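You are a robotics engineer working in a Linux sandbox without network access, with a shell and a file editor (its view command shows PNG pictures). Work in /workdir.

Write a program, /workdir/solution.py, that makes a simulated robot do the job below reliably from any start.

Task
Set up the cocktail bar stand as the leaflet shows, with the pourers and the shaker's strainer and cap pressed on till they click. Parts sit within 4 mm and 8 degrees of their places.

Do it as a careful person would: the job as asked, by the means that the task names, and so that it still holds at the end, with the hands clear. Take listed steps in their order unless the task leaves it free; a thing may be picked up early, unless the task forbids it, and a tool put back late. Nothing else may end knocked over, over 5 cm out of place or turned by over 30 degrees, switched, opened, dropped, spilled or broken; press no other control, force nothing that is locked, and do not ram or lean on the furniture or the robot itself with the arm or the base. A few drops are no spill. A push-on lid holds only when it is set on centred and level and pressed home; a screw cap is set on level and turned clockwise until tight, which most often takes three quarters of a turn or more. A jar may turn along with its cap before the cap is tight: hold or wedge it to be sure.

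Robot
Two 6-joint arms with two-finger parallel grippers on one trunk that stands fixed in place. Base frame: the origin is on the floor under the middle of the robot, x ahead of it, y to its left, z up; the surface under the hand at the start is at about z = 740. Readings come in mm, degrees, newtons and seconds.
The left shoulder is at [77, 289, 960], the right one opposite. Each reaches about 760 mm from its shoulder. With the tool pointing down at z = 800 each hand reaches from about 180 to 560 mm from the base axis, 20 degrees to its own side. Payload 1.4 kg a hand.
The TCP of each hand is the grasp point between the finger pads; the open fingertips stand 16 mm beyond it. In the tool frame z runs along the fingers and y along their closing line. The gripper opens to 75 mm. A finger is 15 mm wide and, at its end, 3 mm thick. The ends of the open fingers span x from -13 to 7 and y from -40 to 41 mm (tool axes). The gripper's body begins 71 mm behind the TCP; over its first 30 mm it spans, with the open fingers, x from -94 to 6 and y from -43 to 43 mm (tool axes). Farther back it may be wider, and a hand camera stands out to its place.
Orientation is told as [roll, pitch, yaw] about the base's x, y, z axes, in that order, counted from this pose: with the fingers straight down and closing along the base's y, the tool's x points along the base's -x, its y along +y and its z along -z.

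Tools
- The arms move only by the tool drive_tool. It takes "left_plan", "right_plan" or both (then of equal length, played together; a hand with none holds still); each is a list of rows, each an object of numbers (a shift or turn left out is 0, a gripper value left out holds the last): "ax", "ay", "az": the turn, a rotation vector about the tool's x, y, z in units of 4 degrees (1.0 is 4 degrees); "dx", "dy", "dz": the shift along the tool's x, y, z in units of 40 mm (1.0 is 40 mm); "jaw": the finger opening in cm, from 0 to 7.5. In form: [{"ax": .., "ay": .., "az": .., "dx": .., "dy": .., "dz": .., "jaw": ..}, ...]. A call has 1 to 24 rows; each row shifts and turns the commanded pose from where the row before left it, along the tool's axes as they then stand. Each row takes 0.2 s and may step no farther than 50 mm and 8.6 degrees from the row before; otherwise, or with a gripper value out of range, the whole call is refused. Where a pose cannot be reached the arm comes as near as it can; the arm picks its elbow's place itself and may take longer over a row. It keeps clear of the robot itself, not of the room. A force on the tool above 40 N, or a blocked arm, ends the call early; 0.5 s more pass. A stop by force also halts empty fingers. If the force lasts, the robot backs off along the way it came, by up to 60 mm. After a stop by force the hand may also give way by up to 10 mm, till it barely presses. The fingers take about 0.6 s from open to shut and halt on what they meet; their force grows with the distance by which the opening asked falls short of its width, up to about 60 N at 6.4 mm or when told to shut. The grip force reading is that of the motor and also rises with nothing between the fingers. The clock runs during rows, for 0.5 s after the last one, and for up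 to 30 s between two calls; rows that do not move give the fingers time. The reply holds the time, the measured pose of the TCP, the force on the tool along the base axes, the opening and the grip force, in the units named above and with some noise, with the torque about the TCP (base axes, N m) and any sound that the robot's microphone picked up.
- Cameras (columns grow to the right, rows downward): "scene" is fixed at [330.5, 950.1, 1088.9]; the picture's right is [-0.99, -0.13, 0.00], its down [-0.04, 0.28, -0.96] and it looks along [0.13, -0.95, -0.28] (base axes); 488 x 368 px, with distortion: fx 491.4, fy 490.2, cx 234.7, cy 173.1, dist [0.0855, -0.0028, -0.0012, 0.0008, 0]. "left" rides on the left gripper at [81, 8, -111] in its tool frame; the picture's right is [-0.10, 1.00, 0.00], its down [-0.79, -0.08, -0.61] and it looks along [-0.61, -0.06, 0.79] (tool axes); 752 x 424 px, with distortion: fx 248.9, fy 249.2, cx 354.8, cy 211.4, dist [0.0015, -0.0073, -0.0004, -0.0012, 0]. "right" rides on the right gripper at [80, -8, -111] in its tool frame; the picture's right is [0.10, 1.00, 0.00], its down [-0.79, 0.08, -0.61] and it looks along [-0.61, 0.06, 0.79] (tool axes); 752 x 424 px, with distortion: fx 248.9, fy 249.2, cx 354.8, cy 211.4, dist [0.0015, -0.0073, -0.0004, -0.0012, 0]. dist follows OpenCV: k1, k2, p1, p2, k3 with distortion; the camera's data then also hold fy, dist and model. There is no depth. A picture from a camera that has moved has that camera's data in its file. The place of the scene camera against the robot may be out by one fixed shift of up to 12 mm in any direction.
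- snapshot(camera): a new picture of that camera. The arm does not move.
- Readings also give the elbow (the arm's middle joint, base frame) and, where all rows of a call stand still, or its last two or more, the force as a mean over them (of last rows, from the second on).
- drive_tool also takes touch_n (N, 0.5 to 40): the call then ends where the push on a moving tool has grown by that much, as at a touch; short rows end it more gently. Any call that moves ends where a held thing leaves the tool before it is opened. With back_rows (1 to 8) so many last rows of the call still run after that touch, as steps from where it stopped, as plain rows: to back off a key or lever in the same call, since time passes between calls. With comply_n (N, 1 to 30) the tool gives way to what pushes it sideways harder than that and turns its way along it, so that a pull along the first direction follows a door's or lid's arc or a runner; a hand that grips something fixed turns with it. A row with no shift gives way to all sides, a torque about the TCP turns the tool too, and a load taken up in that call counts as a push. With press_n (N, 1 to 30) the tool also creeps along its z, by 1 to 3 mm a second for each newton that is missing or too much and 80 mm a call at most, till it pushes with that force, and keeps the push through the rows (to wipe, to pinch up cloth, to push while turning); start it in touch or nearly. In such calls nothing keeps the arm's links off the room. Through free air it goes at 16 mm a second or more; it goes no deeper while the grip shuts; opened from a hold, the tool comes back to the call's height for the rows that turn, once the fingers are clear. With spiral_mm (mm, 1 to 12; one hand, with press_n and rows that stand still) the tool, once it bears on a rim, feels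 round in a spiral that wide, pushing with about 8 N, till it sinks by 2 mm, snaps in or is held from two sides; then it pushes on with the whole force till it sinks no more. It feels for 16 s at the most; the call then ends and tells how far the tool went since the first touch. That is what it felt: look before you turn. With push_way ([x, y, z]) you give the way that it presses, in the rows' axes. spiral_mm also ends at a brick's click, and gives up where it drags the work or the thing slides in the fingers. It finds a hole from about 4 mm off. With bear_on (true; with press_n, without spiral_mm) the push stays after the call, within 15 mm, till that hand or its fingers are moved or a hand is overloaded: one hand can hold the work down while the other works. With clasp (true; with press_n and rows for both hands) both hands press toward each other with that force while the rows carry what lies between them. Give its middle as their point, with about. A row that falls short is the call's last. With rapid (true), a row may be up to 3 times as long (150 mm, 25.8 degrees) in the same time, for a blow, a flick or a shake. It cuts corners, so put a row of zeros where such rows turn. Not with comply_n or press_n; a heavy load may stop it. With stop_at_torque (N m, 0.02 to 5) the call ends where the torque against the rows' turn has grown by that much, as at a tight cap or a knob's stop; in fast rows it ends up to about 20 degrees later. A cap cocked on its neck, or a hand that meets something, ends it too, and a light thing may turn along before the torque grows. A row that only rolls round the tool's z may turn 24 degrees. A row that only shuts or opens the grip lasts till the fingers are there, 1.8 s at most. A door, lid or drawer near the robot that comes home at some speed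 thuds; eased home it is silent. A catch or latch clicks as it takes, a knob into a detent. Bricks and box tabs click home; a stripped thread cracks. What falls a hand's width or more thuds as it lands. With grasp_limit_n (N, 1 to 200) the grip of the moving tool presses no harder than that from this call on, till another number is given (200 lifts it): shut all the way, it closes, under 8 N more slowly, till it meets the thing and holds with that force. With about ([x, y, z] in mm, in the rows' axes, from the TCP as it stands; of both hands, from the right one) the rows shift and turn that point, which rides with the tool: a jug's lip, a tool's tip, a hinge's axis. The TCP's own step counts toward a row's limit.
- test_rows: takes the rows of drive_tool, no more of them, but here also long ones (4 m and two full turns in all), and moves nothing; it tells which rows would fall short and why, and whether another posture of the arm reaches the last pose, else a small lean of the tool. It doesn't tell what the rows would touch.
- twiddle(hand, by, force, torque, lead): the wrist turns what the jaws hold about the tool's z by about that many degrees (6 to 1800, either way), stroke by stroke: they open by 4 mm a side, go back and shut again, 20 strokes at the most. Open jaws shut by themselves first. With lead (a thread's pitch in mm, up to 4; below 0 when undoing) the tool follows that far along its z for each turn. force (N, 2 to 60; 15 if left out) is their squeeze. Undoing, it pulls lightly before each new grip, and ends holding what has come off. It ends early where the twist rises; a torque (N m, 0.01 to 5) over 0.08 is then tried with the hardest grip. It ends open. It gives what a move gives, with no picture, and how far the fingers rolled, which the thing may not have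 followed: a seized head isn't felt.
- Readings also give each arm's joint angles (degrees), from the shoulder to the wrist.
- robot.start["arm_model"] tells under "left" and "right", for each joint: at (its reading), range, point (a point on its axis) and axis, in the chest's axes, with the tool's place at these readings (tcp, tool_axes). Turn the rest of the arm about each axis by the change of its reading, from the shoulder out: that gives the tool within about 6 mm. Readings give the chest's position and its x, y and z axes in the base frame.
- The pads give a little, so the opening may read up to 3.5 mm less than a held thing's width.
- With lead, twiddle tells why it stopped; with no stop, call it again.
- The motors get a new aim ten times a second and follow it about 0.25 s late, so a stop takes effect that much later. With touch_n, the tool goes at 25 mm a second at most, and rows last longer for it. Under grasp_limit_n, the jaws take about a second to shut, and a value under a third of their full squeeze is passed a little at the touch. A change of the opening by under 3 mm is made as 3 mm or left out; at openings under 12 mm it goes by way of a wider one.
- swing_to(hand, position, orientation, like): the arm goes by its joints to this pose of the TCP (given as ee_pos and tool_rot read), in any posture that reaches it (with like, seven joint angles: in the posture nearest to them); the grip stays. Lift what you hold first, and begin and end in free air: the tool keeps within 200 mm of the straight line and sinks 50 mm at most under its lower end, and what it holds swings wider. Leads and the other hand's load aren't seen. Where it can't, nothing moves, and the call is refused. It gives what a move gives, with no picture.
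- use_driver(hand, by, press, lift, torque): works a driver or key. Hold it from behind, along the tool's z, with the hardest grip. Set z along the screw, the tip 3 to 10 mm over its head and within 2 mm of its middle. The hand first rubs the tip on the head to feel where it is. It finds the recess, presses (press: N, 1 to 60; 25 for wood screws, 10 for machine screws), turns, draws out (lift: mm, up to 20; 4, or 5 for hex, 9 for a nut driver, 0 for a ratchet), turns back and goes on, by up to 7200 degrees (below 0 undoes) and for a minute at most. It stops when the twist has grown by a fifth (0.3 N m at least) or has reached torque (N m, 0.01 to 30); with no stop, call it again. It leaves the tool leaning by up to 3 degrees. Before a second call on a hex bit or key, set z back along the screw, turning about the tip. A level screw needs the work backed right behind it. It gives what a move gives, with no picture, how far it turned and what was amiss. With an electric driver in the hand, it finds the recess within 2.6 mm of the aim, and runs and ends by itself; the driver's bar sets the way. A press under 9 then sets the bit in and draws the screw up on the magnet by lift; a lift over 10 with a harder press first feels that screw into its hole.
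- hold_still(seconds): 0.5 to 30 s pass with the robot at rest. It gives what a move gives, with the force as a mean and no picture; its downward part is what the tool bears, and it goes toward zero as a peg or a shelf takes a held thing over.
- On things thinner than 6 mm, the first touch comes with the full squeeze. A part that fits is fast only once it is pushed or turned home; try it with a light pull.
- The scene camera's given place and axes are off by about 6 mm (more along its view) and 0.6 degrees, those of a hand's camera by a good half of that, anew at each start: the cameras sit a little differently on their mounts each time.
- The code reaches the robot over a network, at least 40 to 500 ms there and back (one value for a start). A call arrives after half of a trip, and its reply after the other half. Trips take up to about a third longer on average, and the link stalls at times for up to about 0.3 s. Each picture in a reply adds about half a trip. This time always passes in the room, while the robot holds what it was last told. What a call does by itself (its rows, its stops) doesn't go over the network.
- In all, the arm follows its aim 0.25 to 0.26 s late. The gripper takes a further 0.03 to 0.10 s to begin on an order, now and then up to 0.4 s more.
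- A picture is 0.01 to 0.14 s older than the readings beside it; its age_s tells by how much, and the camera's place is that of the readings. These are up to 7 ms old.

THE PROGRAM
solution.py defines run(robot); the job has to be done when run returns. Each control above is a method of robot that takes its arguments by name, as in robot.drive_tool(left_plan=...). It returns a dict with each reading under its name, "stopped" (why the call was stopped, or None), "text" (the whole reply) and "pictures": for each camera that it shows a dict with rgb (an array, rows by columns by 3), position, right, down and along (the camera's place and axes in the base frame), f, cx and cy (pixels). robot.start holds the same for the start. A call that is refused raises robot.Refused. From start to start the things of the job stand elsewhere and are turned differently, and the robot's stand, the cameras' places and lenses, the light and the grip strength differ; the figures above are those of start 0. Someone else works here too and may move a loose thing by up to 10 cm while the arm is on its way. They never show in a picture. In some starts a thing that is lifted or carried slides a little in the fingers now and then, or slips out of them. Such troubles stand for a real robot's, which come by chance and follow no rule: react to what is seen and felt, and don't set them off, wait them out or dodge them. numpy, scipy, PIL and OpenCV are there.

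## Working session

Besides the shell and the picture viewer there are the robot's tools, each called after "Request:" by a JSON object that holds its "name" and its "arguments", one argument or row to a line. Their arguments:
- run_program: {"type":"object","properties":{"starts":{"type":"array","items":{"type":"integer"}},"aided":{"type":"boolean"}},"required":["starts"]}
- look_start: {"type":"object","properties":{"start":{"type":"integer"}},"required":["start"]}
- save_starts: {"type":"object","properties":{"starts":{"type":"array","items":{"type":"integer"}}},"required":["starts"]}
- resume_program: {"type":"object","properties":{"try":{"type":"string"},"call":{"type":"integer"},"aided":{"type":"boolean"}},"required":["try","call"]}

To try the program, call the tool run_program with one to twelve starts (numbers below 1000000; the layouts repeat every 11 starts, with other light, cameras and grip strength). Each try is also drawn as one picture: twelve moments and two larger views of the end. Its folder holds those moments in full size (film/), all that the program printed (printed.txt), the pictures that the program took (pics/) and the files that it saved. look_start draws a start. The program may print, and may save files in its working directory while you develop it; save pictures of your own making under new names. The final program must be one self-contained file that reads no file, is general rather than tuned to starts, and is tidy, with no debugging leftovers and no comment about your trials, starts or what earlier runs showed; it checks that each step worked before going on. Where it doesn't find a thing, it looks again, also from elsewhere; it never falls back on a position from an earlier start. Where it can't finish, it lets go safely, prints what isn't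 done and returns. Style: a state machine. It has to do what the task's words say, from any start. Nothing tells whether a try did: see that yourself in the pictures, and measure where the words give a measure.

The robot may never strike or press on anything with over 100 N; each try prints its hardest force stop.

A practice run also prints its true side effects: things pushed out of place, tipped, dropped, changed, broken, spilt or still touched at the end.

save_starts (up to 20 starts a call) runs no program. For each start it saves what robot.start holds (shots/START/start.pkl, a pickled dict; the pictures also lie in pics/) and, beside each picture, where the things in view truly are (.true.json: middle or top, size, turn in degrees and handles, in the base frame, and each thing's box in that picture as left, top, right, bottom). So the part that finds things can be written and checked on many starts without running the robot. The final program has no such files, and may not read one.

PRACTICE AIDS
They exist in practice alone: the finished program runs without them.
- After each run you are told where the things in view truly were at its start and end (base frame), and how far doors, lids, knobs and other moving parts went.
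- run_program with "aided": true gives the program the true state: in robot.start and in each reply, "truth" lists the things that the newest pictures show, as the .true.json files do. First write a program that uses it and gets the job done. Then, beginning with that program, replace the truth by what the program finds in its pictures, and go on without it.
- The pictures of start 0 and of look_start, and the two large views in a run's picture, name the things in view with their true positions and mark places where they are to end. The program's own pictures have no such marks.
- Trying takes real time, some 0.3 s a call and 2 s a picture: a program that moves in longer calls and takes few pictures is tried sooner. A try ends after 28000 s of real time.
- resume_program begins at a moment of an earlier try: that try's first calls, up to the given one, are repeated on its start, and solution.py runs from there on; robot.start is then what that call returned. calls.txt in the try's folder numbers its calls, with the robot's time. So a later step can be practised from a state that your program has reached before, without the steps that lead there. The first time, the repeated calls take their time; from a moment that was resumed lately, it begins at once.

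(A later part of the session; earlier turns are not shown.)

```bash
cd /workdir/dev; cat src/l_machine.py
```

```text
# ---------------------------------------------------------------- the state machine

class Job:
    """Each state is a method that does one thing, checks it, and names the next state."""

    PATIENCE = 9
    LABEL_TOLERANCE = np.radians(4)
    AIMS_OFF = (0, 0, 1, -1, 0, 2, -2, 1, -1, 0, 3, -3)

    def __init__(self, robot):
        self.world = World(robot)
        self.setbacks, self.twists = dict.fromkeys([None, *STEPS], 0), dict.fromkeys(STEPS, 0)
        self.step = self.part = self.route = self.arm = self.grip = self.axes = self.spot = self.place = None
        self.after_grasp, self.in_hand, self.attempts, self.clicks = None, False, 0, {}
        self.to_fetch, self.cleared, self.doubted, self.askew, self.reviews = [], [], [], [], 0
        self.early = self.misjudged = self.disturbed = False

    # ------------------------------------------------------------ deciding what to do

    def survey(self):
        self.world.survey(min(20 * self.setbacks[None], 40))
        self.to_fetch = [part for part in self.world.parts if walled_in(self.world, part)]
        return self.choose

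    def is_done(self, step):
        part = self.world.seated(step.name)
        return part is not None and part.done

    def can_try(self, step):
        return self.setbacks[step.name] < self.PATIENCE and (step.base is None or self.is_done(STEPS[step.base]))

    def choose(self):
        self.early = bool(self.to_fetch)
        for parts, state in ((self.to_fetch, self.plan_fetch), (self.doubted, self.make_sure), (self.askew, self.plan_straighten)):
            if parts:
                self.part = parts.pop()
                self.step = next(step for step in STEPS.values() if step.kind is self.part.kind and self.part.seat in (None, step.name))
                return state
        self.part, self.step = None, next((step for step in STEPS.values() if not self.is_done(step) and self.can_try(step)), None)
        if self.step is None:
            return self.review if self.disturbed and self.reviews < 4 else self.finish
        if self.world.lost:
            return self.search
        self.part = self.world.seated(self.step.name)
        return self.plan if self.part is None else self.plan_press if self.step.base else self.check_label

    def search(self):
        self.world.search(*self.world.lost.pop())
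        return self.choose

    def plan(self):
        world, step = self.world, self.step
        parts = [part for part in world.parts if part.kind is step.kind and not part.seat]
        if not parts:
            world.lost.append((step.kind, None))
            self.setbacks[step.name] += 2
            raise Trouble('the part was not found')
        if step.kind.shape is BOTTLE:
            parts[0].body = sight_label(world, parts[0])
        plans = []
        for staged in (False, True):
            for part in parts:
                if not staged or min(plan[0] for plan in plans) > 16:
                    route = routes(world, step, part, staged)
                    plans.append((*route.first_pick(present_spot(part), self.noise()), route, part))
        cost, self.arm, self.grip, spin, self.route, self.part = min(plans, key=lambda plan: plan[0])
        say(step.name, 'cost', round(cost, 1), self.arm.side, 'axis', self.grip.held.axis, 'at', self.part.body.middle)  #dbg
        if cost > 45:
            self.to_fetch = [part for part in in_the_way(world, self.part) if part.kind not in self.cleared][:1]
            self.cleared += [part.kind for part in self.to_fetch]
        return self.choose if self.to_fetch else self.start_grasp(cost, spin, self.lift)

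    def any_route(self):
        route = routes(self.world, self.step, self.part, True)
        return route.stop_short() if self.early else route

    def plan_fetch(self):
        """Put a part down in the open before its turn: one that would be walled in later, or one that is in the way."""
        self.route = self.any_route()
        cost, self.arm, self.grip, spin = self.route.first_pick(present_spot(self.part), 0)
        say('fetch', self.part.kind.name, 'cost', round(cost, 1), self.arm.side, 'axis', self.grip.held.axis, 'at', self.part.body.middle)  #dbg
        return self.start_grasp(cost, spin, self.lift)

    def noise(self):
        """After a setback, chance has a say in the plan, so that a way that failed is not simply repeated."""
        return 1.5 * self.setbacks[self.step.name]

    def plan_in_seat(self, goal, after_grasp):
        """Choose a grip on a seated part that also suits it as the body `goal`."""
        self.route = Route(self.world.arms, SEATED_GRIPS[goal.shape], [Spot(goal)], self.world.obstacles(self.part))
        cost, self.arm, self.grip, spin = self.route.first_pick(Spot(self.part.body), self.noise())
        say('  regrip cost', round(cost, 1), self.arm.side, 'axis', self.grip.held.axis)  #dbg
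        return self.start_grasp(cost, spin, after_grasp)

    def plan_press(self):
        self.part.done = self.world.clicks() > self.clicks[self.step.name]
        return self.choose if self.part.done else self.plan_in_seat(self.part.body, self.press)

    def plan_straighten(self):
        self.place = Body(self.part.kind.shape, seat_of(self.world, self.step).body.foot, UP, self.part.body.front)
        return self.plan_in_seat(self.place, self.twist)

    def start_grasp(self, cost, spin, after_grasp):
        if not np.isfinite(cost):
            raise Trouble('no arm can take the part')
        self.axes, self.after_grasp, self.spot = self.grip.poses(self.part.body, spin)[1], after_grasp, None
        return self.approach

    # ------------------------------------------------------------ picking up

    def approach(self):
        world, part = self.world, self.part
        tcp, axes = nearest_pose(self.grip, part.body, self.axes)
        world.travel(self.arm, tcp + hover_height(part.body, self.grip, axes) * UP, axes, jaw=self.grip.opening)
        view = self.arm.look()
        body = spot_check(world, part, view, 9 + self.setbacks[self.step.name])
        if body is None and in_sight(view, part.body.edges(view.eye)[0], world.solids(part)).mean() > .3:
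            raise Trouble('the part is not where it was')
        part.body = body or part.body
        return self.grasp

    def grasp(self):
        arm, grip, body = self.arm, self.grip, self.part.body
        tcp, axes = nearest_pose(grip, body, self.axes)
        self.disturbed = True
        arm.slide(tcp + (hover_height(body, grip, axes) - 12) * UP, axes, 4)
        if arm.pose[0][2] > tcp[2] + 30:
            arm.feel_down(tcp + 18 * UP, axes)
        arm.line_up(tcp, axes, PADS, 3, (1.2, 1.2, 2.5, .025, .025, .04), 5, 6)
        arm.sink(PADS, (tcp + axes @ PADS)[2])
        say('  at grip', *perr(arm, tcp, axes, PADS))  #dbg
        if (arm.place_of(PADS) - tcp - axes @ PADS)[2] > 5:
            raise Blocked('the hand did not get down to the part')
        arm.set_jaw(0)
        say('  closed', arm.opening, round(grip.width, 1))  #dbg
        if body.lies and body.shape in (TIN, JIGGER) and arm.opening > 25 and abs(arm.opening + 1 - grip.width) > 3:
            self.part.body = body.moved(turn(np.pi * UP), 0, body.middle)
            raise Trouble('the part lies the other way round')
        if not max(grip.width - 6, grip.width / 2 - 1.5) < arm.opening < grip.width + 4:
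            raise Trouble('the fingers did not close on the part')
        held = body.seen_from(*arm.pose)
        off_centre = held.middle[1] if abs(held.axis[1]) > .9 else held.at((PADS - held.foot) @ held.axis)[1]
        self.grip, self.in_hand = grip.holding(held.moved(shift=[0, -off_centre, 0])), True
        return self.after_grasp

    def look_in_hand(self, hanging):
        view = self.arm.look()
        if self.step.entry is not PIN:
            held = refit_held(self.world, self.part, self.grip.held, view, hanging * (1.15 if self.misjudged else 1.5))
            say('   held', held.foot - self.grip.held.foot, ang(held.axes @ self.grip.held.axes.T), truth(self.part.kind, held.carried(*self.arm.pose)))  #dbg
            keep(view, ('held_' if hanging else 'try_') + self.part.kind.name, held=held, was=self.grip.held, mount=self.arm.calibration.mount[self.arm.side])  #dbg
            self.grip = self.grip.holding(held)
        return view

    def lift(self):
        self.arm.lift(present_spot(self.part).rise + 5, 5)
        self.look_in_hand(True)
        return self.carry

    # ------------------------------------------------------------ putting in

    def go_over(self, cost, spot, spin):
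        say('  put cost', round(cost, 1), spot.body.foot, spot.body.axis)  #dbg
        if not np.isfinite(cost):
            raise Trouble('there is no spot for the part in this grip')
        self.spot, self.attempts, self.misjudged, self.clicks[self.step.name] = spot, 0, False, self.world.clicks()
        tcp, self.axes = self.grip.poses(spot.body, spin)
        self.world.travel(self.arm, tcp + spot.rise * UP, self.axes, self.part, self.grip.held)
        return self.set_down if not spot.depth else self.sight_tip if self.step.entry is PIN else self.insert

    def carry(self):
        return self.go_over(*self.route.next_put(self.arm, self.grip, self.noise()))

    def put_away(self):
        """Free the hand on the table. A part that can't stand is set on its foot only if it can't be laid down."""
        spots = table_spots(self.world, self.part, True, True)
        costs = np.array([stance_costs(self.arm, self.grip, spot, self.world.obstacles(self.part))
                          + 30 * (spot.body.lies == spot.body.shape.stands) for spot in spots])
        spot, spin = np.unravel_index(costs.argmin(), costs.shape)
        return self.go_over(costs[spot, spin], spots[spot], SPINS[spin])

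    def level_part(self):
        """Turn the tool so that the part, as it now sits in it, is upright, if the arm reaches that."""
        tcp, axes = nearest_pose(self.grip, self.spot.body, self.axes)
        if joint_room(self.arm.joints_for(tcp + [0 * UP, self.spot.rise * UP], np.array([axes] * 2))).min() > 1:
            self.axes = axes

    def along(self):
        """The level direction in which the camera looks, and so tells least."""
        return unit(np.cross(UP, self.axes[:, 1]))

    def sight_place(self, hanging):
        view = self.look_in_hand(hanging)
        off = self.AIMS_OFF[self.attempts] * self.step.entry.stride * self.along()
        self.place = find_place(self.world, self.part, self.spot, self.grip.held, view).moved(shift=off)
        self.level_part()

    def mouth(self):
        return self.place.at(self.spot.depth)

    def sunk(self):
        """How far the foot is below the socket's mouth."""
        return self.mouth()[2] - self.arm.place_of(self.grip.held.foot)[2]

    def lengthen(self, amount):
        """The part stands out of the fingers by that much more than was thought."""
        self.grip = self.grip.holding(self.grip.held.moved(shift=-amount * self.grip.held.axis))

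    def entry_way(self):
        """The way to draw the foot, a new one for each try. A tall part is drawn across, since it would swing between the pads."""
        arm, held, along = self.arm, self.grip.held, self.along()
        tall = (PADS - held.foot) @ held.axis > 60
        first, second = (np.cross(UP, along), along) if tall else (along, np.cross(UP, along))

        def ease(way):
            tcp, axes, _ = self.step.entry.path(held, self.axes, self.mouth(), way)
            joints = arm.joints_for(tcp, axes)
            gaps, _ = clearance(self.world.obstacles(self.part), arm.side, joints, tcp, axes, self.grip.balls)
            return min(joint_room(joints).min(), 8, gaps.min() + 2.5)

        ways = sorted(((ease(way) + 4 * liked, way) for liked, way in ((1, first), (1, -first), (0, second), (0, -second))
                       if ease(way) > .5), key=lambda choice: -choice[0])
        if not ways:
            raise OutOfReach('there is no room to work the part in')
        return ways[self.attempts % min(len(ways), 2 + self.attempts // 4)][1]

    def insert(self):
        arm, entry = self.arm, self.step.entry
        self.sight_place(True)
        held, way = self.grip.held, self.entry_way()
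        tcp, axes, forces = entry.path(held, self.axes, self.mouth(), way)
        start = tcp[0] + held.shape.profile[0, 1] * np.sin(entry.tilt) * UP
        arm.slide(start + 10 * UP, axes[0], 4, pivot=held.foot)
        arm.line_up(start, axes[0], held.foot, 4, (1., 1., 2.5, .03, .03, .05), 6)
        arm.sink(held.foot, self.mouth()[2] - 4.5)
        touch = self.sunk()
        say('  touch', 'way', round(way @ self.along()), (arm.place_of(held.foot) - self.mouth()) @ np.column_stack([way, np.cross(UP, way), UP]))  #dbg
        if touch < -4.5:
            return self.withdraw
        arm.trace(arm.joints_for(tcp - touch * UP, axes), free=False, load=arm.loading(forces, held.foot))
        self.sight_place(False)
        say('    foot', (arm.place_of(self.grip.held.foot) - self.mouth()) @ np.column_stack([way, np.cross(UP, way), UP]), arm.reply[arm.side + '_contact_force'])  #dbg
        return self.lower if self.sunk() > max(3, min(touch, 4) + 2.2) else self.withdraw

    def sight_tip(self):
        """A pin's tip shows best high over the stand's front edge, where the steel mirrors the light table."""
        world, arm, held, views = self.world, self.arm, self.grip.held, []
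        for tcp in tip_stations(world, arm, self.part, held, self.axes):
            with contextlib.suppress(OutOfReach):
                world.travel(arm, tcp, self.axes, self.part, held)
                views.append(arm.look())
        if views:
            self.grip = self.grip.holding(refit_tip(arm, held, views))
            seen = self.grip.held  #dbg
            say('  tip', len(views), seen.foot - held.foot, truth(self.part.kind, seen.carried(*arm.pose)), 'mine', seen.carried(*arm.pose).axis * 57.3)  #dbg
            for view in views: keep(view, 'tip_' + self.part.kind.name, held=seen, was=held, mount=arm.calibration.mount[arm.side])  #dbg
        self.level_part()
        world.travel(arm, self.spot.body.foot + self.spot.rise * UP - self.axes @ self.grip.held.foot, self.axes, self.part, self.grip.held)
        return self.peck

    def peck(self):
        """Aim the tip at the hole along the shoulder's arc, and dip it in."""
        arm, foot = self.arm, self.grip.held.foot
        for tries in (0, 10, 6, 6):
            self.sight_place(True)
            before = arm.read
            left = arm.line_up(self.mouth() - self.axes @ foot, self.axes, foot, 5, (.6, .6, 2.5, .05, .05, .2), tries)
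            if tries and left < 1.3 and np.abs(arm.read - before).max() < .01:
                break
        arm.sink(foot, self.mouth()[2] - 8, 5)
        say('  peck', round(left, 1), (arm.place_of(foot) - self.mouth()) @ np.column_stack([self.along(), self.axes[:, 1], UP]))  #dbg
        return self.lower if self.sunk() > 6 else self.withdraw

    def withdraw(self):
        """Back off for another try. Where the foot came to rest tells how far it stands out of the fingers."""
        self.attempts += 1
        sunk = self.sunk()
        self.misjudged = not -5 < sunk < self.spot.depth + 4
        self.lengthen(.8 * np.clip(-.5 - sunk, -3, 5))
        self.arm.relax()
        self.arm.lift(14 + max(sunk, 0), 4)
        if self.attempts >= (len(self.AIMS_OFF) if self.step.entry is PIN else 7):
            raise Trouble('the part does not go in')
        return self.sight_tip if self.step.entry is PIN else self.insert

    def lower(self):
        arm, held = self.arm, self.grip.held
        tcp = self.place.foot - self.axes @ held.foot
        arm.trace(arm.line(tcp - 3 * UP, self.axes, 2, held.foot), free=False, load=arm.loading(-self.step.entry.push * UP, held.foot))
        self.sight_place(False)
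        say('    foot', arm.place_of(self.grip.held.foot) - self.mouth(), arm.reply[arm.side + '_contact_force'])  #dbg
        off = norm((arm.place_of(self.grip.held.foot) - self.mouth())[:2])
        if off > 9 or not self.step.entry.enough * self.spot.depth < self.sunk() < self.spot.depth + 7:
            return self.withdraw
        self.take_spot()
        return self.release

    def take_spot(self):
        """The part that was held is now in the socket."""
        self.part.body = Body(self.part.kind.shape, self.spot.body.foot, UP, self.grip.held.carried(*self.arm.pose).front)
        if self.spot is self.route.spots[0]:
            self.part.seat = self.step.name
            self.part.done = self.step.base is None and self.part.kind.shape is not BOTTLE

    def press(self):
        """Push in ever harder pulses till the click. A soft arm that keeps up a hard push counts as blocked."""
        arm, part, step = self.arm, self.part, self.step
        load, part.body = arm.loading(-UP, self.grip.held.foot), seat_of(self.world, step).body
        if part.kind.shape is POURER:
            self.world.seated(step.base).done = False
        places = []
        for force in range(8, 33, 4):
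            arm.drive([arm.read + arm.trail[:, 0] + push * load for push in (force, force, force, 8)])
            say('  press', force, arm.place_of(self.grip.held.foot) - part.body.foot, round(arm.reply[arm.side + '_contact_force'][2]))  #dbg
            if self.world.clicks() > self.clicks[step.name]:
                part.done = True
                return self.release
            places.append(arm.place_of(self.grip.held.foot))
            if norm(places[-1] - places[0]) > 9:
                raise Trouble('the fingers slide on the part')
        raise Trouble('the part did not click')

    def set_down(self):
        arm = self.arm
        self.look_in_hand(True)
        self.level_part()
        tcp = self.spot.body.foot - self.axes @ self.grip.held.foot
        arm.slide(tcp + 5 * UP, self.axes, 3, free=False)
        arm.sink(PADS, (tcp + self.axes @ PADS)[2] - 4, 3)
        body = self.grip.held.carried(*arm.pose)
        self.part.body = Body(body.shape, self.spot.body.foot + (body.middle - self.spot.body.middle) * [1, 1, 0], self.spot.body.axis, body.front)
        say('  set down', body.foot - self.spot.body.foot, body.axis)  #dbg
        return self.release

    def release(self):
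        arm = self.arm
        arm.relax()
        self.in_hand = False
        arm.set_jaw(self.grip.opening)
        arm.lift(hover_height(self.part.body, self.grip, arm.pose[1]), 6)
        return self.inspect

    # ------------------------------------------------------------ checking

    def inspect(self):
        body = spot_check(self.world, self.part, self.arm.look(), 7)
        if body is None:
            return self.make_sure
        if not self.part.seat:
            self.part.body = body
        return self.choose

    def make_sure(self):
        """Look at a part in doubt from three sides, and give it up for lost if it isn't there."""
        world, part = self.world, self.part
        views = world.look_closely(part.kind, part.body)
        if len(views) < 2:
            return self.choose
        if part.seat:
            world.follow_stand(views)
        score, body = confirm(views, part.kind, part.body, world.solids(part))
        say('  make sure', round(score, 2), body.middle - part.body.middle, truth(part.kind, body))  #dbg
        if not score or norm(body.middle - part.body.middle) > (16 if part.seat else 24):
            world.lose(part)
            self.part = None
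            raise Trouble('the part is lost')
        if not part.seat or self.step.base and not part.done:
            part.body = body
        return self.choose

    def check_label(self):
        part = self.part
        seen = sight_label(self.world, part)
        part.body = Body(BOTTLE, seat_of(self.world, self.step).body.foot, UP, seen.front)
        error = wrap(self.world.stand.yaw - np.arctan2(*-seen.front[1::-1]))
        say('  label error', np.degrees(error).round(1), truth(part.kind, seen), 'stand', np.degrees(self.world.calibration.state[2]).round(1))  #dbg
        part.done = abs(error) < self.LABEL_TOLERANCE
        if part.done:
            return self.choose
        self.twists[self.step.name] += 1
        if self.twists[self.step.name] > 15:
            raise Trouble('the label does not come to the front')
        self.place = part.body.moved(turn(np.clip(error, -.7, .7) * UP), 0, part.body.foot)
        return self.plan_in_seat(self.place, self.twist)

    def twist(self):
        """Turn a seated part to face as `place` does. It is raised a little, which also frees one that is wedged askew."""
        arm, foot = self.arm, self.grip.held.foot
        tcp, axes = self.grip.poses(Body(self.part.kind.shape, arm.place_of(foot), UP, self.place.front), np.eye(3))
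        self.part.body = self.place
        arm.slide(tcp + 3 * UP, axes, 4, free=False, pivot=foot)
        arm.settle(tcp + 2 * UP, axes, PADS, (2, 2, 2.5, .04, .04, .015), 4)
        return self.release

    def review(self):
        """Look the whole stand over for parts that are missing or askew. The first time, each label is checked again."""
        world, parts = self.world, [part for part in self.world.parts if part.seat]
        self.reviews, self.disturbed = self.reviews + 1, False
        views = parts and world.look_at(np.array([part.body.at(part.kind.heights[-1]) for part in parts]), 5, distances=(190, 270), height=110)
        if not views:
            return self.finish
        world.follow_stand(views)
        squared, offsets = [view for view in views if square_up(world, view)], {}
        for part in parts:
            step = STEPS[part.seat]
            part.body = Body(part.kind.shape, seat_of(world, step).body.foot, UP, part.body.front)
            score, body = confirm(squared, part.kind, part.body, world.solids(part))
            say('  review', part.seat, round(score, 2), body.middle - part.body.middle, truth(part.kind, part.body))  #dbg
            offsets[part.seat] = norm((body.middle - part.body.middle)[:2])
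            if score < .6 and not step.base:
                self.doubted.append(part)
            part.done &= self.reviews > 1 or part.kind.shape is not BOTTLE
        self.askew = [part for part in parts if STEPS[part.seat].entry is WELL and part not in self.doubted
                      and all(offsets.get(name, np.inf) > 4 for name in stack_on(part.seat))]
        return self.choose

    # ------------------------------------------------------------ mending and ending

    def note(self, trouble):
        name = self.step and self.step.name
        print(f'{name or "the stand"}: {trouble}')
        self.setbacks[name] += 1
        if self.setbacks[name] > self.PATIENCE + 6:
            return self.report
        if isinstance(trouble, Blocked):
            self.doubted += [part for part in self.world.could_be_at(self.world.active.pose[0]) if part not in (self.part, *self.doubted)]
        if self.step:
            return self.recover
        return self.choose if self.world.parts else self.survey

    def recover(self):
        arm, part = self.arm, self.part
        if part is None:
            return self.choose
        if self.in_hand:
            return self.release if part.seat else self.try_again if arm.opening > self.grip.width / 2 else self.after_slip
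        if arm is self.world.active:
            self.back_off()
        return self.make_sure

    def back_off(self):
        arm, body = self.arm, self.part.body
        arm.relax()
        arm.set_jaw(max(arm.opening, self.grip.opening))
        arm.lift(min(body.at(body.shape.length)[2] + 50 - arm.pose[0][2], 70), 6)

    def try_again(self):
        """The part is still in the hand: try anew, every other time by way of the table."""
        arm, setbacks = self.arm, self.setbacks[self.step.name]
        arm.relax()
        if setbacks > self.PATIENCE + 3:
            arm.sink(self.grip.held.foot, TABLE, 8)
            self.part.body = self.grip.held.carried(*arm.pose)
            return self.release
        arm.lift(min(TABLE + 150 - arm.place_of(self.grip.held.foot)[2], 35), 5)
        self.look_in_hand(True)
        self.route = self.any_route()
        return self.carry if self.can_try(self.step) and (setbacks % 2 or self.step.entry is PIN) else self.put_away

    def after_slip(self):
        """The part has left the hand. Right over a socket it may have fallen in."""
        part, spot = self.part, self.spot
        part.body, self.in_hand = self.grip.held.carried(*self.arm.pose), False
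        fell_in = spot and spot.depth and spot.body.shape is part.kind.shape and norm((part.body.foot - spot.body.foot)[:2]) < 12
        if fell_in:
            self.take_spot()
        else:
            self.world.lose(part)
        self.back_off()
        return self.make_sure if fell_in else self.choose

    def finish(self):
        self.world.park()
        return self.report

    def report(self):
        undone = [name for name, step in STEPS.items() if not self.is_done(step)]
        print('Not done: ' + ', '.join(undone) if undone else 'The stand is set up.')


def run(robot):
    job = Job(robot)
    state = job.survey
    while state:
        try:
            state = state()
        except (Trouble, robot.Refused, ValueError, IndexError, cv2.error) as trouble:
            state = job.note(trouble)
```

```bash
cd /workdir/dev; cat src/h_plan.py src/k_job.py
```

```text
# ---------------------------------------------------------------- choosing how to hold a part

SPINS = turn(np.radians(np.arange(0, 360, 10))[:, None] * UP)


class Grip:
    """A way to hold a part: the part in the tool's frame, its width between the pads, and a penalty."""

    def __init__(self, held, width, penalty, spare=9.):
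        self.held, self.width, self.penalty = held, width, penalty
        self.opening = min(width + 2 * spare, 75)
        self.balls = hand_balls(self.opening, width)

    def holding(self, held):
        """The same grip, with the part as it has come to sit in it."""
        return Grip(held, self.width, 0., (self.opening - self.width) / 2)

    def poses(self, body, spins=SPINS):
        """The tool's poses that hold `body` so, for each spin about the body's axis."""
        axes = body.axes @ spins @ self.held.axes.T
        return body.foot - axes @ self.held.foot, axes


def side_grip(shape, height, lean, penalty, pad=(-3., 0., 7.), spare=9.):
    """The pads on the part's sides at `height`, the fingers leaning by `lean` degrees from its axis."""
    down = np.array([np.sin(np.radians(lean)), 0, np.cos(np.radians(lean))])
    width = 2 * shape.radius_at(height + np.arange(-8, 9)).max()
    return Grip(Body(shape, pad + height * down, -down, np.cross([0, 1, 0], down)), width, penalty, spare)


def end_grip(shape, sign, penalty):
    """The pads on the two ends of a short part."""
    axis = np.array([0., sign, 0.])
    return Grip(Body(shape, [0, 0, 10.5] - axis * shape.length / 2, axis, (1, 0, 0)), shape.length, penalty)


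class Spot:
    """Where a part is or may be put. In a socket it sinks by `depth`; `rim` is the socket's body, if it has one."""

    def __init__(self, body, depth=0, rim=None):
        self.body, self.depth, self.rim = body, depth, rim
        self.rise = depth + 19 if depth else 14


def hover_height(body, grip, axes):
    """How far the open hand must rise from its grip to be above the part."""
    top = (body.at([0, body.shape.length])[:, 2] + body.shape.radius * norm(body.axis[:2])).max()
    return np.maximum(top - (body.foot - axes @ grip.held.foot)[..., 2] + 28, 30)


def awkwardness(arm, tcp, axes, rise, balls, solids):
    """For each tool pose, how awkward it is to come down to it from `rise` higher; infinite where the arm can't."""
    tcp, axes = tcp + np.array([0, .35, 1])[:, None, None] * rise * UP, np.array([axes] * 3)
    joints = arm.joints_for(tcp, axes)
    room = joint_room(joints).min(0)
    good = (room > -.3) & (axes[0, :, 2, 2] < -.15)
    costs = np.full(len(good), np.inf)
    if good.any():
        gap, height = clearance(solids, arm.side, joints[:, good].reshape(-1, 6), tcp[:, good].reshape(-1, 3),
                                axes[:, good].reshape(-1, 3, 3), balls)
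        gap, height = gap.reshape(3, -1).min(0), height.reshape(3, -1).min(0)
        posture = (joints[0, good, 4] / 1.) ** 2 + (joints[0, good, 5] / 1.8) ** 2 + 30 * axes[0, good, 2, 1] ** 2
        tightness = 14 / gap.clip(2) + 4 * (2 - gap).clip(0) + 2 * (2 - height).clip(0) + 6 * (-height).clip(0)
        stretch = 12 / room[good].clip(1.5) + 6 * (1.5 - room[good]).clip(0)
        costs[good] = np.where((gap > -6) & (height > -3.5), stretch + tightness + posture, np.inf)
    return costs


def foot_out_of_sight(arm, grip):
    """The cost of holding a part so that its foot is near the picture's border or beyond."""
    eye, axes = arm.calibration.mount[arm.side]
    _, low, ahead = (grip.held.foot - eye) @ axes
    return max(np.degrees(np.arctan2(abs(low) - grip.held.shape.profile[0, 1], ahead)) - 32, 0) ** 2 / 2


def stance_costs(arm, grip, spot, solids):
    """For each spin, the cost of taking or leaving a part at a spot."""
    tcp, axes = grip.poses(spot.body)
    rise = np.maximum(hover_height(spot.body, grip, axes), spot.rise)[:, None]
    costs = awkwardness(arm, tcp, axes, rise, grip.balls, solids) + grip.penalty / 2
    good = np.isfinite(costs)
    if good.any():
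        # The spot should be in the camera's sight; a socket is best seen from the front.
        if spot.depth:
            marks = spot.body.at(spot.depth + 3) + (spot.body.shape.profile[0, 1] + 3) * heading(np.arange(4) * np.pi / 2)
        else:
            marks = spot.body.at(np.array([.4, .9]) * spot.body.shape.length) + 6 * UP
        eyes = tcp[good] + (spot.rise if spot.depth else rise[good]) * UP + axes[good] @ arm.calibration.mount[arm.side][0]
        hidden = hidden_by(solids, np.repeat(eyes, len(marks), axis=0), np.tile(marks, (len(eyes), 1)))
        costs[good] += 8 * hidden.reshape(len(eyes), -1).mean(1)
        if spot.depth:
            costs[good] += 2 - 2 * unit((eyes - spot.body.foot)[:, :2]) @ spot.body.front[:2] + foot_out_of_sight(arm, grip)
    return costs


def fingertip_grips(arm, body, solids):
    """A grip at any slant on the collar of a lying pourer, for fetching it out of a tight corner."""
    collar, balls = body.at(17.5), hand_balls(37, 20)

    def costs(axes, depth):
        skew = np.degrees(np.arcsin(np.abs(axes[..., 1] @ body.axis).clip(0, 1)))
        penalty = 3 + (skew / 14) ** 2 + (depth - 10.5) ** 2 / 2 + 1000 * (skew > 50)
        return awkwardness(arm, collar - depth[:, None] * axes[..., 2], axes, 40, balls, solids) + penalty, penalty, skew

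    axes = turn(RNG.normal(0, .3, (6000, 1)) * heading(RNG.uniform(0, 7, 6000))) @ tool_axes(
        np.arctan2(*(collar - arm_base(arm.side))[1::-1]) + RNG.uniform(-2.2, 2.2, 6000), RNG.uniform(-.3, .9, 6000))
    depth = RNG.uniform(10.5, 13, 6000)
    for spread in (.08, .04, .02):
        best = np.argsort(costs(axes, depth)[0])[:8]
        axes = np.vstack([axes[best], turn(RNG.normal(0, spread, (400, 3))) @ np.repeat(axes[best], 50, axis=0)])
        depth = np.r_[depth[best], np.repeat(depth[best], 50) + RNG.normal(0, .4, 400)].clip(10, 13)
    cost, penalty, skew = costs(axes, depth)
    return [Grip(body.seen_from(collar - depth[k] * axes[k, :, 2], axes[k]), 20 + .15 * skew[k], 2 * penalty[k], 8.5 - .075 * skew[k])
            for k in np.argsort(cost)[:1] if cost[k] < 1000]


class Route:
    """The cheapest chain of picks and puts that gets a part to its seat, by way of spare spots if need be."""

    STEP = 8.

    def __init__(self, arms, grips, spots, solids):
        """The first spot is the seat. A bottle that doesn't face as the seat's body does has to be turned there."""
        self.ways = [(arm, grip) for arm in arms for grip in grips]
        self.spots, self.solids = spots, solids
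        self.costs = np.array([self.table(spot) for spot in spots])
        turns = np.arange(len(SPINS))
        self.plus, self.minus = (turns[:, None] + turns) % len(turns), (turns[:, None] - turns) % len(turns)
        # to_go[spot, k]: the cost from a part at that spot with its front at spin k; in_hand[way, k] likewise.
        self.to_go = np.full((len(spots), len(turns)), np.inf)
        self.to_go[0] = (spots[0].body.shape is BOTTLE) * (turns > 0) * (12 + 2 * np.minimum(turns, len(turns) - turns))
        for _ in range(4):
            self.in_hand = self.onward()
            self.to_go[1:] = self.STEP + (self.costs[1:, :, None] + self.in_hand[:, self.minus]).min((1, 3))

    def stop_short(self):
        """Go only as far as a spare spot for now."""
        self.to_go[0] = np.inf
        self.in_hand = self.onward()
        return self

    def onward(self):
        return (self.costs[:, :, None] + self.to_go[:, None, self.plus]).min((0, 3))

    def table(self, spot):
        return np.array([stance_costs(arm, grip, spot, self.solids) for arm, grip in self.ways])

    def first_pick(self, spot, noise):
        """Cost, arm, grip and spin for taking the part where it is."""
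        costs = self.table(spot) + self.in_hand[:, self.minus[0]]
        way, spin = np.unravel_index((costs + noise * RNG.random(costs.shape)).argmin(), costs.shape)
        return costs[way, spin], *self.ways[way], SPINS[spin]

    def next_put(self, arm, grip, noise):
        """Cost, spot and spin for a part that is held by `grip`, whose front is the part's."""
        costs = np.array([stance_costs(arm, grip, spot, self.solids) for spot in self.spots]) + self.to_go
        spot, spin = np.unravel_index((costs + noise * RNG.random(costs.shape)).argmin(), costs.shape)
        return costs[spot, spin], self.spots[spot], SPINS[spin]


# ---------------------------------------------------------------- the job

def side_grips(shape, height, leans, best=15, **options):
    return [side_grip(shape, height, lean, min(((lean - best) / 22) ** 2, 4), **options) for lean in leans]


def press_grips(shape, height, width):
    """The fingertips closed to `width` just over a shoulder of the part, so that they bear on it."""
    return [Grip(grip.held, width, grip.penalty) for grip in side_grips(shape, height, (0, 8, 16, 24, 32, 40), 8, pad=(2., 0., 16.))]


LOW_PAD = (-1., 0., 10.)
LEANS = (-20, -10, 0, 10, 20, 30, 40, 47)
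GRIP_HEIGHTS = {BOTTLE: 42, JAR: 42, TIN: 84, JIGGER: 46, STRAINER: 40, CAP: 14, MUDDLER: 129, STIRRER: 141, PICK: 80}
GRIPS = {BOTTLE: side_grips(BOTTLE, 42, LEANS),
         JAR: side_grips(JAR, 42, LEANS),
         TIN: side_grips(TIN, 84, (*LEANS, 53)),
         JIGGER: side_grips(JIGGER, 46, LEANS),
         STRAINER: side_grips(STRAINER, 40, LEANS, pad=LOW_PAD),
         CAP: side_grips(CAP, 14, LEANS, pad=LOW_PAD),
         MUDDLER: side_grips(MUDDLER, 129, (*LEANS, 35)),
         STIRRER: side_grips(STIRRER, 141, (0, 10, 20, 26, 32)) + side_grips(STIRRER, 72, (62, 68), pad=(-1., 0., 4.)),
         PICK: side_grips(PICK, 80, LEANS[2:], spare=7),
         POURER: side_grips(POURER, 19, (62, 70, 78), best=66, pad=(-3., 0., 10.), spare=8)
         + side_grips(POURER, 17.2, (90, 105, 120, 135), best=100, pad=LOW_PAD, spare=8)
         + side_grips(POURER, 17.2, (-90, -75, -60, -45), best=-80, pad=LOW_PAD, spare=8)
         + [end_grip(POURER, sign, 8) for sign in (1, -1)]}
FALLEN_GRIPS = {shape: side_grips(shape, height, (54, 61, 68, 90, 115, -90, -65), best=54, pad=LOW_PAD)
                for shape, height in GRIP_HEIGHTS.items()}
FALLEN_GRIPS[PICK] += [side_grip(PICK, height, lean, 9, (-1., 0., 13.), 7) for height in (12, 40) for lean in (61, 90, 119, -90)]
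FALLEN_GRIPS[STIRRER] += side_grips(STIRRER, 72, (61, 68), best=64, pad=(-1., 0., 11.5))
# For a part that stays in its seat, to press it home or to turn it.
SEATED_GRIPS = {**GRIPS, POURER: press_grips(POURER, 32.5, 5), STRAINER: press_grips(STRAINER, 34, 28), CAP: press_grips(CAP, 27, 0)}


def nearest_pose(grip, body, axes):
    """Of the poses that hold `body` by this grip, the one that is turned least from `axes`."""
    spin = body.axes.T @ axes @ grip.held.axes
    return grip.poses(body, turn(np.arctan2(spin[1, 0] - spin[0, 1], spin[0, 0] + spin[1, 1]) * UP))


class Entry:
    """How a foot gets past a rim: it is set down tilted and `short` of the middle, drawn on to `drag`, and righted.

    It is drawn with `pull` newtons and pushed down with `push`. Later tries aim off by multiples of `stride`.
    The part is in once it has sunk by the share `enough` of the socket's depth.
    """

    def __init__(self, tilt, short, drag, pull, push, stride, enough=.5):
        self.tilt, self.short, self.drag, self.pull, self.push, self.stride = np.radians(tilt), short, drag, pull, push, stride
        self.enough = enough

    def path(self, held, axes, mouth, way):
        """The tool's poses from the touch on the rim onward, and the foot's force in each."""
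        rows = np.cumsum([0, 5, 3 + int(self.tilt / .05), 2])
        keys = [(-self.short, 0, self.tilt, 0, .3), (self.drag, -1, self.tilt, 1, .3), (self.drag, -4, 0, .6, 1), (0, -6, 0, 0, 1)]
        ahead, height, tilt, pull, push = (np.interp(np.arange(rows[-1] + 1), rows, key)[:, None] for key in np.array(keys).T)
        axes = turn(tilt * np.cross(UP, way)) @ axes
        return mouth + ahead * way + height * UP - axes @ held.foot, axes, pull * self.pull * way - push * self.push * UP


WELL, COVER = Entry(8, 3, 6, 1.2, 4, 3), Entry(8, -3, -6, -.6, 3, 3)
CORK, PIN = Entry(20, 3, 3.5, .4, 2.5, 3.5, .36), Entry(0, 0, 0, 0, 1, 1.5)


class Step:
    """One part to seat: in a hole of the stand, or on the part of an earlier step. `depth` is how far it sinks."""

    def __init__(self, name, kind, entry, depth, base=None):
        self.name, self.kind, self.entry, self.depth, self.base = name, KINDS[kind], entry, depth, base


STEPS = {step.name: step for step in (
    *(Step(colour, colour, WELL, 14) for colour in ('orange', 'green', 'red')),
    *(Step(f'{colour} pourer', 'pourer', CORK, 11.5, colour) for colour in ('orange', 'green', 'red')),
    Step('tin', 'tin', WELL, 12), Step('strainer', 'strainer', COVER, 9, 'tin'), Step('cap', 'cap', COVER, 11.5, 'strainer'),
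    Step('jigger', 'jigger', WELL, 10), Step('jar', 'jar', WELL, 12),
    Step('stirrer', 'stirrer', PIN, 27), Step('muddler', 'muddler', WELL, 22),
    *(Step(hole, 'pick', PIN, 26) for hole in PICK_HOLES))}


def stack_on(name):
    """The names of a step and of those whose parts ride on its part."""
    return [name] + [above for step in STEPS.values() if step.base == name for above in stack_on(step.name)]


def seat_of(world, step):
    if step.base:
        rim = (world.seated(step.base) or seat_of(world, STEPS[step.base])).body
    elif step.entry is PIN:
        inner = STAND_HOLES[step.name][2]
        outer = inner + COLLAR_WIDTH
        rim = Body(Shape([(0, outer), (COLLAR_HEIGHT, outer)], [(COLLAR_HEIGHT, outer), (COLLAR_HEIGHT, inner)]),
                   world.stand.hole(step.name))
    else:
        rim = None
    mouth = rim.at(rim.shape.length) if rim else world.stand.hole(step.name)
    return Spot(Body(step.kind.shape, mouth - step.depth * UP, UP, -world.stand.axes[:, 0]), step.depth, rim)


def present_spot(part):
    spot = Spot(part.body)
    if not part.body.lies and part.body.foot[2] > TABLE + 2:
        spot.rise = 34
    return spot


def table_spots(world, part, upright, lying):
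    """Places on the bare table, near the arms and away from its edges, where a part can be put down."""
    kind, solids = part.kind, world.solids(part)
    x, y, _ = world.stand.origin
    cells = world.free_cells(((x - 205, x + 20), (y - 440, y + 441)), 20) * [1, 1, 0]
    room = np.min([solid.distance(cells + (TABLE + 15) * UP) for solid in solids], axis=0) - kind.shape.radius
    reach = np.array([norm((cells - arm_base(side))[:, :2]) for side in SIGN])
    poses = [kind.resting(False, TABLE)] * upright + [kind.resting(True, TABLE, yaw) for yaw in np.arange(12 * lying) * np.pi / 6]
    bodies = []
    for off in (np.abs(reach[0] - 330), np.abs(reach[1] - 330), reach.max(0) - 330):
        worth = np.minimum(room, 90) - .4 * off - 1000 * (room < 30)
        for _ in range(2):
            cell = cells[worth.argmax()]
            worth -= 100 * (norm(cells - cell) < 90)
            bodies += [pose.moved(shift=cell) for pose in poses]
    return [Spot(body) for body in bodies if min(solid.distance(body.balls()[:, :3]).min() for solid in solids) > 15]


def routes(world, step, part, staged):
    """The direct way of a part to its seat, or the ways that may put it down in between for a new grip."""
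    shape, solids, lying = part.kind.shape, world.obstacles(part), part.body.lies
    grips, spots = GRIPS[shape] + (FALLEN_GRIPS.get(shape, []) if lying else []), [seat_of(world, step)]
    if staged:
        spots += table_spots(world, part, shape.stands, lying)
        if shape is POURER:
            grips += [grip for arm in world.arms for grip in fingertip_grips(arm, part.body, solids)]
        if shape is PICK:
            spots += [seat_of(world, STEPS[hole]) for hole in PICK_HOLES if hole != step.name and not world.seated(hole)]
    return Route(world.arms, grips, spots, solids)


def pick_cost(world, part, solids):
    """The cost of the easiest way to take a part from among these solids."""
    grips = GRIPS[part.kind.shape] + FALLEN_GRIPS.get(part.kind.shape, []) * part.body.lies
    if part.kind.shape is POURER:
        grips += [grip for arm in world.arms for grip in fingertip_grips(arm, part.body, solids)]
    return min(stance_costs(arm, grip, present_spot(part), solids).min() for arm in world.arms for grip in grips)


def walled_in(world, part):
    """Whether the parts that go on the stand before this one will make it much harder to pick up."""
    if world.stand.distance(part.body.middle) > 170:
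        return False
    earlier = itertools.takewhile(lambda step: step.kind is not part.kind, STEPS.values())
    now = world.obstacles(part)
    later = now + [seat_of(world, step).body for step in earlier]
    return pick_cost(world, part, later) > pick_cost(world, part, now) + 4


def in_the_way(world, part):
    """The loose parts that make this one much harder to pick up, and that can be stood elsewhere."""
    solids = world.obstacles(part)
    cost = pick_cost(world, part, solids)
    return [other for other in world.parts
            if other is not part and not other.seat and other.kind.shape.stands and other.body.distance(part.body.middle) < 130
            and pick_cost(world, part, [solid for solid in solids if solid is not other.body]) < cost - 15]
```

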